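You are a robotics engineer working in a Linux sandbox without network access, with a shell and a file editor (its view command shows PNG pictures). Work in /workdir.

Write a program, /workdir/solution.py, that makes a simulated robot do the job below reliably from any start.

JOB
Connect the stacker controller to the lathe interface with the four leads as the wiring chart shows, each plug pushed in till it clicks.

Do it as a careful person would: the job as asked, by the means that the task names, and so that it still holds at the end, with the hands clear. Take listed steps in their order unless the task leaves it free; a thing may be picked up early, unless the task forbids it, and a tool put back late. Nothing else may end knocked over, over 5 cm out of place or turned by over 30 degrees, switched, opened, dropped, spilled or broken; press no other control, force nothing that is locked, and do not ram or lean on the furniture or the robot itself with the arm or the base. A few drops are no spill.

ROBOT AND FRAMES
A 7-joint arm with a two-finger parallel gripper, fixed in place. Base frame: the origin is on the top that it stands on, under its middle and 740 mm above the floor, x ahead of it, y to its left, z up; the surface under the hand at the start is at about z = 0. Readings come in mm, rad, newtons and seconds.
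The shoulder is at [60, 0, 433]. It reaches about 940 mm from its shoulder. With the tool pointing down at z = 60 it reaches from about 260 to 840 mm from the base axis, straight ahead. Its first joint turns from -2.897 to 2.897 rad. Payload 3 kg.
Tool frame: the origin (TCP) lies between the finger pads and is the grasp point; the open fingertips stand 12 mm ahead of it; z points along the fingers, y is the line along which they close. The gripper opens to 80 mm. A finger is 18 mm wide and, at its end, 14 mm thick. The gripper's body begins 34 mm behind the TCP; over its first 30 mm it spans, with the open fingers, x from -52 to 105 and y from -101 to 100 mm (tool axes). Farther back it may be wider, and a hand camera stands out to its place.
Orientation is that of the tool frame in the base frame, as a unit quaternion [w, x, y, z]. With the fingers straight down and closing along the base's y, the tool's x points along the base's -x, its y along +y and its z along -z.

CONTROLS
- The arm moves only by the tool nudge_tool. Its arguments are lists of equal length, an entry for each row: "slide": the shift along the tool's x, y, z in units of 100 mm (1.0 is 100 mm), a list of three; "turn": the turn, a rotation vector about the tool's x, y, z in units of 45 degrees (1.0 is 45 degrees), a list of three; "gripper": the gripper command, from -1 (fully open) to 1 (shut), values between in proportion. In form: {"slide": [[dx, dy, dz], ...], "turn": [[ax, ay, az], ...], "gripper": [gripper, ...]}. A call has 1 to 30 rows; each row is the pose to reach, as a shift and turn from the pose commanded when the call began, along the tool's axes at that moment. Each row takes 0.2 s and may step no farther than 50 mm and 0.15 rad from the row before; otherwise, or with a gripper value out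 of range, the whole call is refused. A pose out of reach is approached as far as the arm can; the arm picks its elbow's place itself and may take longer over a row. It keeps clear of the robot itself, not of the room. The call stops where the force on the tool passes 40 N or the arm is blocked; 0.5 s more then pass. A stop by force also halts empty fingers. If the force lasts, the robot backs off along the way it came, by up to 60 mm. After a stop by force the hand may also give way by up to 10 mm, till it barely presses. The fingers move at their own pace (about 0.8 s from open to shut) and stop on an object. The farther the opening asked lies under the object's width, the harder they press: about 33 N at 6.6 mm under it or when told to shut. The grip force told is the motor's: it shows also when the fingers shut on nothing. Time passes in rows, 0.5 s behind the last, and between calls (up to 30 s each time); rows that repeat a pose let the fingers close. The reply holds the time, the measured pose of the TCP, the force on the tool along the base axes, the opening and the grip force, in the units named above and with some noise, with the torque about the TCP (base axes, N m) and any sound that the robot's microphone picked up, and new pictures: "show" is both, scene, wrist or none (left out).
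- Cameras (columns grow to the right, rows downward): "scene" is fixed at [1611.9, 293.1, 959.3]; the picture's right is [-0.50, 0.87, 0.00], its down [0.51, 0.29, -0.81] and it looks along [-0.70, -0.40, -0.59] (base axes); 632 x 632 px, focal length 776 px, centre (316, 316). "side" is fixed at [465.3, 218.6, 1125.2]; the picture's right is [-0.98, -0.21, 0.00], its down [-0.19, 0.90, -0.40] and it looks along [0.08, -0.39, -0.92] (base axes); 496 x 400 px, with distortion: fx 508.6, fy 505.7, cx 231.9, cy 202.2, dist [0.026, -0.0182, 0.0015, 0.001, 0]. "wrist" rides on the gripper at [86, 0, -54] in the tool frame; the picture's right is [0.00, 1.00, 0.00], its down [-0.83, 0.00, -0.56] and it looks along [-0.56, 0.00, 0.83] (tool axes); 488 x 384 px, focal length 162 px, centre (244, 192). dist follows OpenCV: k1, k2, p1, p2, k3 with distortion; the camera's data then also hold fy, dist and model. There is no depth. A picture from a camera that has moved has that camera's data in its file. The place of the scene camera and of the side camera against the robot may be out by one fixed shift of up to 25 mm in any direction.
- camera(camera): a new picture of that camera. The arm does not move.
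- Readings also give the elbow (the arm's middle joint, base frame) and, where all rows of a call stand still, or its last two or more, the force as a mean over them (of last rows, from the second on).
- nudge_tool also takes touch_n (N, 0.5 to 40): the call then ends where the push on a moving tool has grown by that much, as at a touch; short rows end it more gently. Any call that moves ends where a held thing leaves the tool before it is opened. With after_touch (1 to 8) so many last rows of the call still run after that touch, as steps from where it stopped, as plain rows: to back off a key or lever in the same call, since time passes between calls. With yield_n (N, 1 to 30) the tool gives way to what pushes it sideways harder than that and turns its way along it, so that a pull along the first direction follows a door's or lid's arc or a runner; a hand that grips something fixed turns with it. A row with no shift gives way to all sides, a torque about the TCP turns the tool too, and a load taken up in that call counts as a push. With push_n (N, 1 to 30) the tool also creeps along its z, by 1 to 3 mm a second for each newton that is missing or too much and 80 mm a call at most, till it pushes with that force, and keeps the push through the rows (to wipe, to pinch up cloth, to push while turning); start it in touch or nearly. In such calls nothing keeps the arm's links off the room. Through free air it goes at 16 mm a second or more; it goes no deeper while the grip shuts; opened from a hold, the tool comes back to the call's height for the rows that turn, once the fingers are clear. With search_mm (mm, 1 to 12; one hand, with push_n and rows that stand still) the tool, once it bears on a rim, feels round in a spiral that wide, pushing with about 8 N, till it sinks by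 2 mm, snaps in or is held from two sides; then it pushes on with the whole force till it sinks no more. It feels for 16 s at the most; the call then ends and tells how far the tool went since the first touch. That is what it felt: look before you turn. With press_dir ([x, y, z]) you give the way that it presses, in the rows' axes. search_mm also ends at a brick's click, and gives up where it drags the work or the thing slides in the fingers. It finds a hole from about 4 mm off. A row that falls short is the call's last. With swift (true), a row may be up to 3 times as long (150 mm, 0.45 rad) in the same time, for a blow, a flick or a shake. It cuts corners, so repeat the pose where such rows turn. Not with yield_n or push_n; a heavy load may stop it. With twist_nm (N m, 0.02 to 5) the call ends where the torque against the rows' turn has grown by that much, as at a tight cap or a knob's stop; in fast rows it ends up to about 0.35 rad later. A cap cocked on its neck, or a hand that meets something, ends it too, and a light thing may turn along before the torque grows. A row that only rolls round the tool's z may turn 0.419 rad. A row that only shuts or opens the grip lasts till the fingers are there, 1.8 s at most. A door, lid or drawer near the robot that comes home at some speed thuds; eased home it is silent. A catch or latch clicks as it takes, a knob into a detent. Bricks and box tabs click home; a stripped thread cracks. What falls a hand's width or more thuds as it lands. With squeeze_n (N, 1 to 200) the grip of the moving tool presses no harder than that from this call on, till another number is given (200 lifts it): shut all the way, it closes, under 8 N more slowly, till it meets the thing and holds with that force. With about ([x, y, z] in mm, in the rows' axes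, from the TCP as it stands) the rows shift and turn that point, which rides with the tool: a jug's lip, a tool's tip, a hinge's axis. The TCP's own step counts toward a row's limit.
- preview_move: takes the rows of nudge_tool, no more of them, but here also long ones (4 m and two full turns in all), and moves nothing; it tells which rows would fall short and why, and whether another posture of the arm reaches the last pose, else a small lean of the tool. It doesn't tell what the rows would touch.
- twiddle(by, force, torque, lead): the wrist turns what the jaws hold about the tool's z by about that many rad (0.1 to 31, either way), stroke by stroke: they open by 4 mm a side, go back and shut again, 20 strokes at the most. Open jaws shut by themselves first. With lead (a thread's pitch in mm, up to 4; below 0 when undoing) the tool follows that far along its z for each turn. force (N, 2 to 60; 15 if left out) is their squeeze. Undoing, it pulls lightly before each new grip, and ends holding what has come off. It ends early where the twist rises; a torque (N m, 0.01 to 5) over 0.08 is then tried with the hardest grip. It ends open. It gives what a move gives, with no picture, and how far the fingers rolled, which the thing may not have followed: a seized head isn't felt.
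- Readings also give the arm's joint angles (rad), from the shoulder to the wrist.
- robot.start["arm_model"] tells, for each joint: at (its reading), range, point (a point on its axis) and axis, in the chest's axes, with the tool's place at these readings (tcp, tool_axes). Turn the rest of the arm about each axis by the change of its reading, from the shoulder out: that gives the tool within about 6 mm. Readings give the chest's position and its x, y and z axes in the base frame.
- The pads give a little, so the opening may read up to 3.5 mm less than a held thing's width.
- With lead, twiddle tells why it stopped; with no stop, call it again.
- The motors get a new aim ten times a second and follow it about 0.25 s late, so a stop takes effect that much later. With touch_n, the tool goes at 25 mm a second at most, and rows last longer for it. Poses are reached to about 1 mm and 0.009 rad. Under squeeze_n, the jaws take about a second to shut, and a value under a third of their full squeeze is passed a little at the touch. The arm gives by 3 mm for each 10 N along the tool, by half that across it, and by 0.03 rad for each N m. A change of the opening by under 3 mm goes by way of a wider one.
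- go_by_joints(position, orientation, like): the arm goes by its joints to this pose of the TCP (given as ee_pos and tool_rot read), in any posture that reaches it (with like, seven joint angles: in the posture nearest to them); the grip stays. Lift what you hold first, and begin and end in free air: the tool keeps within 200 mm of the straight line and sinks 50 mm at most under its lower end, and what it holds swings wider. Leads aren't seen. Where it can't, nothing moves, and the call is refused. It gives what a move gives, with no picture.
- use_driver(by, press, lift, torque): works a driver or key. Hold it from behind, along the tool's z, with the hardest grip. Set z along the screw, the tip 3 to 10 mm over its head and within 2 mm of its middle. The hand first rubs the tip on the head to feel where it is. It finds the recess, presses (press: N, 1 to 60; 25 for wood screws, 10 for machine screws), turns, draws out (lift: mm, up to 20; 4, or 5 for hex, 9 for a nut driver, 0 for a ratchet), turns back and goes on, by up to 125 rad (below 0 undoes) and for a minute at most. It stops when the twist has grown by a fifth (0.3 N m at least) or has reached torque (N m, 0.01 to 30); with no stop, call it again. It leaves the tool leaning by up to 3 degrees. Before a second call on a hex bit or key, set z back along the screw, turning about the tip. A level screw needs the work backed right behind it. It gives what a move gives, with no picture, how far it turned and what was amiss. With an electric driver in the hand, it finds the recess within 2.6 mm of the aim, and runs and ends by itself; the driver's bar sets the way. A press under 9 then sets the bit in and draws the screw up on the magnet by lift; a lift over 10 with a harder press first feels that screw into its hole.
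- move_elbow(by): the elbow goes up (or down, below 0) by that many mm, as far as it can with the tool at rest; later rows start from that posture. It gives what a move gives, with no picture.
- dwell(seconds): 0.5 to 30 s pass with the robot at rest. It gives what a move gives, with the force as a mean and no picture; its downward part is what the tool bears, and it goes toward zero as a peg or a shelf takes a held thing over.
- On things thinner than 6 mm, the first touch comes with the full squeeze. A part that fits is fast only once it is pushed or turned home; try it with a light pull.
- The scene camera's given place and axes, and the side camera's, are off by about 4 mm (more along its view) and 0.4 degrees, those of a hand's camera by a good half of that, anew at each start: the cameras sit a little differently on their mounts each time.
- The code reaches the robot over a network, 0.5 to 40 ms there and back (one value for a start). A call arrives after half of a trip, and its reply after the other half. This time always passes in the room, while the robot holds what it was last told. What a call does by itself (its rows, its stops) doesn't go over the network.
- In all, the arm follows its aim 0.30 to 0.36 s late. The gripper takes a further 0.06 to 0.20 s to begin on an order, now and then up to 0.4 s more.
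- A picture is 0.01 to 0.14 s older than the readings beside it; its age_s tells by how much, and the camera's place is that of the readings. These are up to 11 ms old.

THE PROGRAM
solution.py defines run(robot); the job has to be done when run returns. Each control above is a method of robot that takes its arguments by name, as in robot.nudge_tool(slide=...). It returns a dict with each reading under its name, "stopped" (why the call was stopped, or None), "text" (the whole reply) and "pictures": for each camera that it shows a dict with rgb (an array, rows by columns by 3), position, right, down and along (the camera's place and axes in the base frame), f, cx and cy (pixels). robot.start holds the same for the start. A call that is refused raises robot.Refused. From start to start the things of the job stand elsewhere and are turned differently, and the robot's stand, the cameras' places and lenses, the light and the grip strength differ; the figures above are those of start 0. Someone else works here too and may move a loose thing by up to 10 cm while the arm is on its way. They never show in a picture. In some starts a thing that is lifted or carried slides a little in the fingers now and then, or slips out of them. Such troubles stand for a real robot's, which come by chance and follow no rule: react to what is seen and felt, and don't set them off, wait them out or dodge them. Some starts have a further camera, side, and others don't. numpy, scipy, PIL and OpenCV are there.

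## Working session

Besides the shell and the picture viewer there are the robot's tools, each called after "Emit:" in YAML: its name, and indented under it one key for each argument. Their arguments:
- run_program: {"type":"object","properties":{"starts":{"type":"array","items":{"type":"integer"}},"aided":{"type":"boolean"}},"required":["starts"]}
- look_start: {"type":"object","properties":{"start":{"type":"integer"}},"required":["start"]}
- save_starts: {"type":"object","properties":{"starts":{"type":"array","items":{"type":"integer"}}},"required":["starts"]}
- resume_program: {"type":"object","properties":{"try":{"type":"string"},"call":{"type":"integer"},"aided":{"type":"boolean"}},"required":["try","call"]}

Start 0 reads:
t: 0.0
ee_pos: [309.5, -293.1, 317.1]
tool_rot: [0.0, 0.0, 1.0, 0.0]
ft_force: [-0.7, 0.3, 0.8]
torque: [0.0, 0.02, -0.02]
opening: 79.8
grip_force: 0.1
joint angles: [-0.864, -0.311, 0.0, 2.733, 0.0, 0.717, -0.864]
elbow: [48.1, 12.1, 759.1]
chest position: [0.1, -0.0, 433.1]
chest axes: [[1.0, -0.0004, 0.0], [0.0004, 1.0, 0.0], [0.0, 0.0, 1.0]]
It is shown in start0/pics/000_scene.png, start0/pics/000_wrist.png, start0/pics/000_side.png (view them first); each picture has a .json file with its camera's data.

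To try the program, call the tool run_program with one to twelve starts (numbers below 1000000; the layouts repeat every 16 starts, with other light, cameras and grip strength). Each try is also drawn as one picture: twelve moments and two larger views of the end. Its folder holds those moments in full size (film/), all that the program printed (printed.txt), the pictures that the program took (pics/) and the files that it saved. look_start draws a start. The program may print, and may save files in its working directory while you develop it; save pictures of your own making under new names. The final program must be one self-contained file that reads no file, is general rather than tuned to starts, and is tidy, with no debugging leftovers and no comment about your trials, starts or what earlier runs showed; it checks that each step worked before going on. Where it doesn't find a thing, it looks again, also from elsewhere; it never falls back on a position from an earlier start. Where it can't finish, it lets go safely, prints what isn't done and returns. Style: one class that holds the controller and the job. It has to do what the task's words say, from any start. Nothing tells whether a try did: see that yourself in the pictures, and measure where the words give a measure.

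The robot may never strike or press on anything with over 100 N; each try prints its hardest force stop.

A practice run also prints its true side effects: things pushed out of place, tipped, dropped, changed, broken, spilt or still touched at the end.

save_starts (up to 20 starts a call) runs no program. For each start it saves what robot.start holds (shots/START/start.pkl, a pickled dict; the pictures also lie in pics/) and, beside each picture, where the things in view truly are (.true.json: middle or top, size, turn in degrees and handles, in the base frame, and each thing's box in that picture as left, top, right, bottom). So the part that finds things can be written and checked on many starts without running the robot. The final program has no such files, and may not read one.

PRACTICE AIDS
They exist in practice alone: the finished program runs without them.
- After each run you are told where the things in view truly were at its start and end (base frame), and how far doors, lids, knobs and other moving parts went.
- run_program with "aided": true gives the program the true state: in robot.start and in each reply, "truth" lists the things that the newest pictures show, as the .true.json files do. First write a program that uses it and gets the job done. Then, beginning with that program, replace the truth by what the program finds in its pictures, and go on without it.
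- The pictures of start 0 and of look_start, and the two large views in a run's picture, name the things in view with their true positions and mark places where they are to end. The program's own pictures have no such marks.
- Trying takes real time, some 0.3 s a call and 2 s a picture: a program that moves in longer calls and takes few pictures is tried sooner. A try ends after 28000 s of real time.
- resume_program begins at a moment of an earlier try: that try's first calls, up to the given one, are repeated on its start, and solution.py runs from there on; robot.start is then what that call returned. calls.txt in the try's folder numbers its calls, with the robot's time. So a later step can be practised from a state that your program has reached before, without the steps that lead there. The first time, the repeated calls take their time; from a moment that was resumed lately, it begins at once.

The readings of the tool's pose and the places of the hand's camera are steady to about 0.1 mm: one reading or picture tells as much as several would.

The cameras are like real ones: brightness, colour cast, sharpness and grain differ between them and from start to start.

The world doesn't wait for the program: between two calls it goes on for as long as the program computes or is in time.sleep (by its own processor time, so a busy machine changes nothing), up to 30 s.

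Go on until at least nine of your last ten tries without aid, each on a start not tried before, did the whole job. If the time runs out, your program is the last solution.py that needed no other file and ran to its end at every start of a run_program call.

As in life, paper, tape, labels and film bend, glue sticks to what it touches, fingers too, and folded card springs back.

```bash
cd /workdir; ls -laR . | head -50; cat start0/pics/*.json; nproc; free -g; python3 -c "import cv2, scipy, numpy; print(cv2.__version__, scipy.__version__, numpy.__version__)"; pip list 2>/dev/null
```

```text
.:
total 16
drwxr-xr-x  4 agent agent 4096 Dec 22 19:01 .
drwxr-xr-x 22 root  root  4096 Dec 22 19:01 ..
drwxr-xr-x  2 agent agent 4096 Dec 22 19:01 pics
drwxr-xr-x  3 agent agent 4096 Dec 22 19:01 start0

./pics:
total 8
drwxr-xr-x 2 agent agent 4096 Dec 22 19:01 .
drwxr-xr-x 4 agent agent 4096 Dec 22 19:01 ..

./start0:
total 12
drwxr-xr-x 3 agent agent 4096 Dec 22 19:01 .
drwxr-xr-x 4 agent agent 4096 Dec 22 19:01 ..
drwxr-xr-x 2 agent agent 4096 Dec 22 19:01 pics

./start0/pics:
total 1056
drwxr-xr-x 2 agent agent   4096 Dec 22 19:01 .
drwxr-xr-x 3 agent agent   4096 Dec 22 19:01 ..
-rw-r--r-- 1 agent agent    195 Jan  1  1970 000_scene.json
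-rw-r--r-- 1 agent agent 573517 Jan  1  1970 000_scene.png
-rw-r--r-- 1 agent agent    270 Jan  1  1970 000_side.json
-rw-r--r-- 1 agent agent 254818 Jan  1  1970 000_side.png
-rw-r--r-- 1 agent agent    193 Jan  1  1970 000_wrist.json
-rw-r--r-- 1 agent agent 222144 Jan  1  1970 000_wrist.png
{"position": [1611.9, 293.1, 959.3], "right": [-0.4951, 0.8688, 0.0], "down": [0.5135, 0.2926, -0.8066], "along": [-0.7008, -0.3994, -0.591], "f": 776.4, "cx": 316.0, "cy": 316.0, "age_s": 0.105}{"position": [465.3, 218.6, 1125.2], "right": [-0.9772, -0.2123, 0.0], "down": [-0.1947, 0.896, -0.3991], "along": [0.0847, -0.39, -0.9169], "f": 508.6, "cx": 231.9, "cy": 202.2, "fy": 505.7, "dist": [0.026, -0.0182, 0.0015, 0.001, 0], "model": "radial", "age_s": 0.111}{"position": [224.3, -292.4, 372.1], "right": [-0.0006, 1.0, -0.0008], "down": [0.8271, 0.0009, 0.562], "along": [0.562, -0.0003, -0.8271], "f": 161.7, "cx": 244.0, "cy": 192.0, "age_s": 0.126}2
               total        used        free      shared  buff/cache   available
Mem:               3           0           3           0           0           3
Swap:              0           0           0
4.12.0 1.16.1 2.3.5
```

View /workdir/start0/pics/000_scene.png

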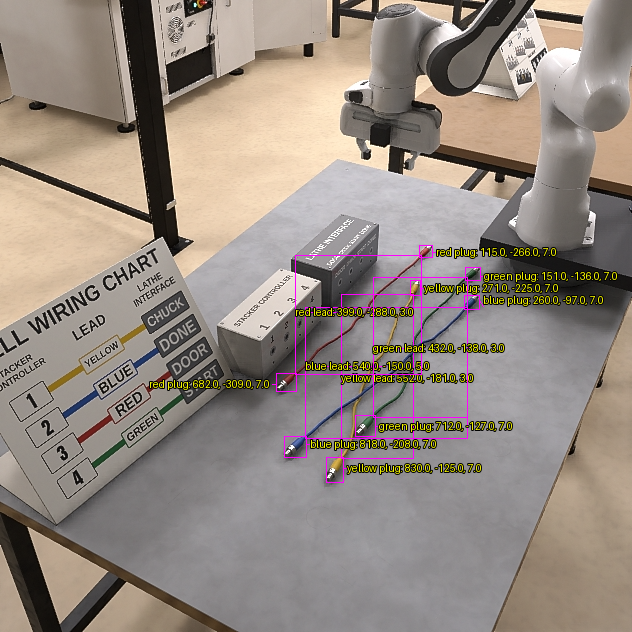

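View /workdir/start0/pics/000_wrist.png

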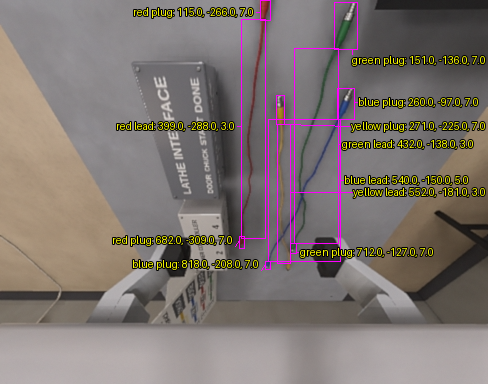

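View /workdir/start0/pics/000_side.png

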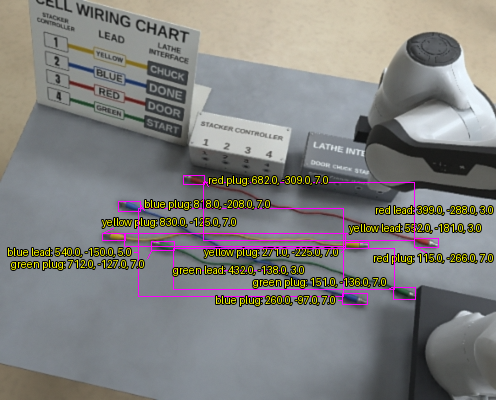

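Emit:
save_starts:
  starts: [0,1,2,3,4,5,6,7,8,9,10,11,12,13,14,15]

```text
shots/0: start.pkl, pics/000_scene.true.json, pics/000_wrist.true.json, pics/000_side.true.json
shots/1: start.pkl, pics/000_scene.true.json, pics/000_wrist.true.json, pics/000_side.true.json
shots/2: start.pkl, pics/000_scene.true.json, pics/000_wrist.true.json, pics/000_side.true.json
shots/3: start.pkl, pics/000_scene.true.json, pics/000_wrist.true.json, pics/000_side.true.json
shots/4: start.pkl, pics/000_scene.true.json, pics/000_wrist.true.json, pics/000_side.true.json
shots/5: start.pkl, pics/000_scene.true.json, pics/000_wrist.true.json, pics/000_side.true.json
shots/6: start.pkl, pics/000_scene.true.json, pics/000_wrist.true.json, pics/000_side.true.json
shots/7: start.pkl, pics/000_scene.true.json, pics/000_wrist.true.json, pics/000_side.true.json
shots/8: start.pkl, pics/000_scene.true.json, pics/000_wrist.true.json, pics/000_side.true.json
shots/9: start.pkl, pics/000_scene.true.json, pics/000_wrist.true.json, pics/000_side.true.json
shots/10: start.pkl, pics/000_scene.true.json, pics/000_wrist.true.json, pics/000_side.true.json
shots/11: start.pkl, pics/000_scene.true.json, pics/000_wrist.true.json, pics/000_side.true.json
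shots/12: start.pkl, pics/000_scene.true.json, pics/000_wrist.true.json, pics/000_side.true.json
shots/13: start.pkl, pics/000_scene.true.json, pics/000_wrist.true.json, pics/000_side.true.json
shots/14: start.pkl, pics/000_scene.true.json, pics/000_wrist.true.json, pics/000_side.true.json
shots/15: start.pkl, pics/000_scene.true.json, pics/000_wrist.true.json, pics/000_side.true.json
```

```bash
cd /workdir; ls -R shots/0; cat shots/0/pics/000_scene.true.json; python3 -c "
import pickle
d=pickle.load(open('shots/0/start.pkl','rb'))
for k,v in d.items():
    if k=='pictures':
        for c,p in v.items():
            print(c,{a:(b if a!='rgb' else b.shape) for a,b in p.items()})
    else: print(k,repr(v))
"
```

```text
shots/0:
pics
start.pkl

shots/0/pics:
000_scene.json
000_scene.png
000_scene.true.json
000_side.json
000_side.png
000_side.true.json
000_wrist.json
000_wrist.png
000_wrist.true.json
{"time_s": 0.0, "things": [{"name": "yellow lead", "centre": [552.0, -181.0, 3.0], "corners": [[296.0, -220.0, 7.0], [804.0, -127.0, 7.0], [804.0, -127.0, 7.0], [296.0, -220.0, 7.0]], "top_z": 7.0, "box": [341, 294, 413, 458]}, {"name": "yellow plug", "centre": [830.0, -125.0, 7.0], "size": [14.0, 14.0, 53.0], "yaw": -86.0, "tilt": 90, "foot_top_z": [0.0, 14.0], "box": [326, 457, 343, 482]}, {"name": "yellow plug", "centre": [271.0, -225.0, 7.0], "size": [14.0, 14.0, 53.0], "yaw": -80.0, "tilt": 90, "foot_top_z": [0.0, 14.0], "box": [410, 280, 420, 295]}, {"name": "blue lead", "centre": [540.0, -150.0, 5.0], "corners": [[793.0, -205.0, 7.0], [793.0, -205.0, 7.0], [286.0, -100.0, 7.0], [286.0, -100.0, 7.0]], "top_z": 8.0, "box": [305, 307, 467, 438]}, {"name": "blue plug", "centre": [818.0, -208.0, 7.0], "size": [14.0, 14.0, 53.0], "yaw": -95.0, "tilt": 90, "foot_top_z": [0.0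, 14.0], "box": [284, 436, 306, 457]}, {"name": "blue plug", "centre": [260.0, -97.0, 7.0], "size": [14.0, 14.0, 53.0], "yaw": -96.0, "tilt": 90, "foot_top_z": [0.0, 14.0], "box": [464, 295, 479, 309]}, {"name": "red lead", "centre": [399.0, -288.0, 3.0], "corners": [[657.0, -307.0, 7.0], [657.0, -307.0, 7.0], [140.0, -268.0, 7.0], [140.0, -268.0, 7.0]], "top_z": 7.0, "box": [295, 255, 421, 374]}, {"name": "red plug", "centre": [682.0, -309.0, 7.0], "size": [14.0, 14.0, 53.0], "yaw": -93.0, "tilt": 90, "foot_top_z": [0.0, 14.0], "box": [276, 373, 296, 391]}, {"name": "red plug", "centre": [115.0, -266.0, 7.0], "size": [14.0, 14.0, 53.0], "yaw": -93.0, "tilt": 90, "foot_top_z": [0.0, 14.0], "box": [419, 245, 432, 257]}, {"name": "green lead", "centre": [432.0, -138.0, 3.0], "corners": [[176.0, -140.0, 7.0], [687.0, -125.0, 7.0], [687.0, -125.0, 7.0], [176.0, -140.0, 7.0]], "top_z": 7.0, "box": [373, 277, 467, 417]}, {"name": "green plug", "centre": [712.0, -127.0, 7.0], "size": [14.0, 14.0, 53.0], "yaw": -95.0, "tilt": 90, "foot_top_z": [0.0, 14.0], "box": [355, 415, 375, 436]}, {"name": "green plug", "centre": [151.0, -136.0, 7.0], "size": [14.0, 14.0, 53.0], "yaw": -101.0, "tilt": 90, "foot_top_z": [0.0, 14.0], "box": [465, 267, 480, 280]}]}stopped None
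text 't: 0.0\nee_pos: [309.5, -293.1, 317.1]\ntool_rot: [0.0, 0.0, 1.0, 0.0]\nft_force: [-0.7, 0.3, 0.8]\ntorque: [0.0, 0.02, -0.02]\nopening: 79.8\ngrip_force: 0.1\njoint angles: [-0.864, -0.311, 0.0, 2.733, 0.0, 0.717, -0.864]\nelbow: [48.1, 12.1, 759.1]\nchest position: [0.1, -0.0, 433.1]\nchest axes: [[1.0, -0.0004, 0.0], [0.0004, 1.0, 0.0], [0.0, 0.0, 1.0]]'
t 0.0
ee_pos [309.5, -293.1, 317.1]
tool_rot [0.0, 0.0, 1.0, 0.0]
ft_force [-0.7, 0.3, 0.8]
torque [0.0, 0.02, -0.02]
opening 79.8
grip_force 0.1
joint angles [-0.864, -0.311, 0.0, 2.733, 0.0, 0.717, -0.864]
elbow [48.1, 12.1, 759.1]
chest position [0.1, -0.0, 433.1]
chest axes [[1.0, -0.0004, 0.0], [0.0004, 1.0, 0.0], [0.0, 0.0, 1.0]]
scene {'position': array([1611.9,  293.1,  959.3]), 'right': array([-0.4951,  0.8688,  0.    ]), 'down': array([ 0.5135,  0.2926, -0.8066]), 'along': array([-0.7008, -0.3994, -0.591 ]), 'f': 776.4, 'cx': 316.0, 'cy': 316.0, 'age_s': 0.105, 'rgb': (632, 632, 3)}
wrist {'position': array([ 224.3, -292.4,  372.1]), 'right': array([-6.e-04,  1.e+00, -8.e-04]), 'down': array([0.8271, 0.0009, 0.562 ]), 'along': array([ 5.620e-01, -3.000e-04, -8.271e-01]), 'f': 161.7, 'cx': 244.0, 'cy': 192.0, 'age_s': 0.126, 'rgb': (384, 488, 3)}
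side {'position': array([ 465.3,  218.6, 1125.2]), 'right': array([-0.9772, -0.2123,  0.    ]), 'down': array([-0.1947,  0.896 , -0.3991]), 'along': array([ 0.0847, -0.39  , -0.9169]), 'f': 508.6, 'cx': 231.9, 'cy': 202.2, 'fy': 505.7, 'dist': array([ 0.026 , -0.0182,  0.0015,  0.001 ,  0.    ]), 'model': 'radial', 'age_s': 0.111, 'rgb': (400, 496, 3)}
arm_model {'at': [-0.86429, -0.31015, -0.00035, 2.73371, -0.00017, 0.71785, -0.86429], 'range': [[-2.86234, 2.86234], [-1.72788, 1.72788], [-2.86234, 2.86234], [0.10472, 3.03687], [-2.86234, 2.86234], [-0.57596, 3.12414], [-3.64774, 2.07694]], 'point': [[60.0, 0.0, 0.0], [60.0, 0.0, 0.0], [-2.6, 73.3, 301.0], [48.4, 13.6, 326.1], [252.6, -225.9, 91.2], [252.6, -225.9, 91.2], [309.7, -292.9, -15.8]], 'axis': [[0.0, 0.0, 1.0], [0.7607, 0.6491, 0.0], [-0.1981, 0.2321, 0.9523], [0.7609, 0.6488, 0.0001], [0.4269, -0.5005, -0.7532], [0.7608, 0.649, 0.0], [0.0, -0.0001, -1.0]], 'slides': [False, False, False, False, False, False, False], 'tcp': [309.7, -292.9, -115.8], 'tool_axes': [[-1.0, 0.0004, 0.0], [0.0004, 1.0, -0.0001], [0.0, -0.0001, -1.0]]}
```

```bash
cd /workdir; mkdir -p tmp; python3 -c "
import pickle,numpy as np,cv2
for g in range(4):
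    ims=[]
    for s in range(4*g,4*g+4):
        d=pickle.load(open(f'shots/{s}/start.pkl','rb'))
        print(s,d['ee_pos'],d['tool_rot'])
        for c,p in d['pictures'].items():
            print('   ',c,p['rgb'].shape,p['position'],p['f'],p.get('dist'),p.get('model'))
        im=d['pictures']['scene']['rgb']
        c=np.zeros((800,800,3),np.uint8); k=800/max(im.shape); im=cv2.resize(im,None,fx=k,fy=k,interpolation=cv2.INTER_CUBIC); c[:im.shape[0],:im.shape[1]]=im
        ims.append(c)
    cv2.imwrite(f'tmp/sc{g}.png',np.vstack([np.hstack(ims[:2]),np.hstack(ims[2:])])[:,:,::-1])
"
```

```text
0 [309.5, -293.1, 317.1] [0.0, 0.0, 1.0, 0.0]
    scene (632, 632, 3) [1611.9  293.1  959.3] 776.4 None None
    wrist (384, 488, 3) [ 224.3 -292.4  372.1] 161.7 None None
    side (400, 496, 3) [ 465.3  218.6 1125.2] 508.6 [ 0.026  -0.0182  0.0015  0.001   0.    ] radial
1 [271.7, 297.1, 361.3] [0.0, 0.0, 1.0, 0.0]
    scene (632, 632, 3) [-302.9 1364.6 1157.3] 775.7 None None
    wrist (384, 488, 3) [187.1 297.6 416.1] 161.7 None None
    side (400, 496, 3) [ -14.8  796.2 1530.3] 553.7 [ 0.026  -0.0182  0.0015  0.001   0.    ] radial
2 [485.0, -10.6, 304.1] [0.001, 0.001, 1.0, -0.001]
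    scene (632, 632, 3) [1506.6  119.5 1040.6] 788.7 None None
    wrist (384, 488, 3) [399.4  -9.1 358.9] 161.7 None None
    side (400, 496, 3) [ 617.6  -30.3 1176.6] 468.3 [ 0.026  -0.0182  0.0015  0.001   0.    ] radial
3 [412.4, -372.9, 343.0] [0.0, 0.0, 1.0, 0.0]
    scene (632, 632, 3) [980.4 342.4 961.2] 564.7 None None
    wrist (384, 488, 3) [ 326.3 -372.8  397.8] 161.7 None None
    side (400, 496, 3) [ 512.8   33.9 1206.1] 453.4 [ 0.026  -0.0182  0.0015  0.001   0.    ] radial
4 [367.3, -317.2, 284.2] [0.0, 0.0, 1.0, 0.0]
    scene (632, 632, 3) [1114.9  301.7  831.4] 536.7 None None
    wrist (384, 488, 3) [ 280.5 -316.9  339.4] 161.7 None None
    side (400, 496, 3) [ 476.7 -477.1 1200.2] 432.3 [ 0.026  -0.0182  0.0015  0.001   0.    ] radial
5 [287.5, -370.4, 327.3] [0.0, 0.0, 1.0, 0.0]
    scene (632, 632, 3) [1270.8  298.1  788.2] 532.2 None None
    wrist (384, 488, 3) [ 202.  -371.5  382.7] 161.7 None None
    side (400, 496, 3) [ 672.   308.1 1491.1] 553.7 [ 0.026  -0.0182  0.0015  0.001   0.    ] radial
6 [433.9, 158.5, 326.7] [0.0, 0.0, 1.0, 0.0]
    scene (632, 632, 3) [1178.3  325.4  944.1] 534.6 None None
    wrist (384, 488, 3) [348.2 159.5 381.4] 161.7 None None
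    side (400, 496, 3) [ 603.8   52.7 1215.5] 409.6 [ 0.026  -0.0182  0.0015  0.001   0.    ] radial
7 [320.1, -433.9, 311.7] [0.0, 0.0, 1.0, 0.0]
    scene (632, 632, 3) [1197.3  332.7  777.4] 516.1 None None
    wrist (384, 488, 3) [ 234.1 -434.1  366.5] 161.7 None None
    side (400, 496, 3) [ 368.4   89.6 1155.7] 409.7 [ 0.026  -0.0182  0.0015  0.001   0.    ] radial
8 [347.6, -322.5, 313.9] [0.0, 0.0, 1.0, 0.0]
    scene (632, 632, 3) [1229.1  415.7 1228.4] 769.9 None None
    wrist (384, 488, 3) [ 261.6 -321.7  369.1] 161.7 None None
    side (400, 496, 3) [ 730.3  -39.6 1195.5] 451.5 [ 0.026  -0.0182  0.0015  0.001   0.    ] radial
9 [510.1, 22.9, 313.5] [0.0, 0.0, 1.0, 0.0]
    scene (632, 632, 3) [1218.1   -2.1  940.6] 725.1 None None
    wrist (384, 488, 3) [424.7  22.2 368.4] 161.7 None None
    side (400, 496, 3) [ 657.1  126.5 1525.6] 553.7 [ 0.026  -0.0182  0.0015  0.001   0.    ] radial
10 [78.9, -510.6, 359.5] [0.0, 0.0, 1.0, 0.0]
    scene (632, 632, 3) [1294.4 -416.5  682.8] 534.0 None None
    wrist (384, 488, 3) [  -7.6 -510.8  414.3] 161.7 None None
    side (400, 496, 3) [ 692.1 -334.9 1134.5] 466.2 [ 0.026  -0.0182  0.0015  0.001   0.    ] radial
11 [441.9, 269.4, 366.3] [0.0, 0.0, 1.0, 0.0]
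    scene (632, 632, 3) [1268.8  570.4  781. ] 491.6 None None
    wrist (384, 488, 3) [355.4 269.1 421.3] 161.7 None None
    side (400, 496, 3) [ 617.   384.  1494.2] 553.7 [ 0.026  -0.0182  0.0015  0.001   0.    ] radial
12 [461.3, -150.4, 364.9] [0.0, 0.0, 1.0, 0.0]
    scene (632, 632, 3) [1281.6  355.5  706.4] 526.0 None None
    wrist (384, 488, 3) [ 376.8 -150.2  420.2] 161.7 None None
    side (400, 496, 3) [ 792.8 -315.2 1176.3] 329.1 [ 0.026  -0.0182  0.0015  0.001   0.    ] radial
13 [489.3, -107.3, 325.0] [0.0, 0.001, 1.0, -0.001]
    scene (632, 632, 3) [2021.8 1108.  1401.5] 868.2 None None
    wrist (384, 488, 3) [ 404.3 -108.   380.1] 161.7 None None
    side (400, 496, 3) [ 749.3 -130.3 1203.6] 433.0 [ 0.026  -0.0182  0.0015  0.001   0.    ] radial
14 [325.1, 236.8, 367.1] [0.0, 0.0, 1.0, 0.0]
    scene (632, 632, 3) [1055.5 1019.   687.7] 578.1 None None
    wrist (384, 488, 3) [240.2 237.2 422.1] 161.7 None None
    side (400, 496, 3) [ 484.1  765.3 1491. ] 553.7 [ 0.026  -0.0182  0.0015  0.001   0.    ] radial
15 [419.0, 244.4, 378.6] [0.0, 0.0, 1.0, 0.0]
    scene (632, 632, 3) [ 546.5 1212.   670. ] 521.5 None None
    wrist (384, 488, 3) [334.1 245.  433.6] 161.7 None None
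    side (400, 496, 3) [ 237.9  623.9 1114.9] 471.5 [ 0.026  -0.0182  0.0015  0.001   0.    ] radial
```

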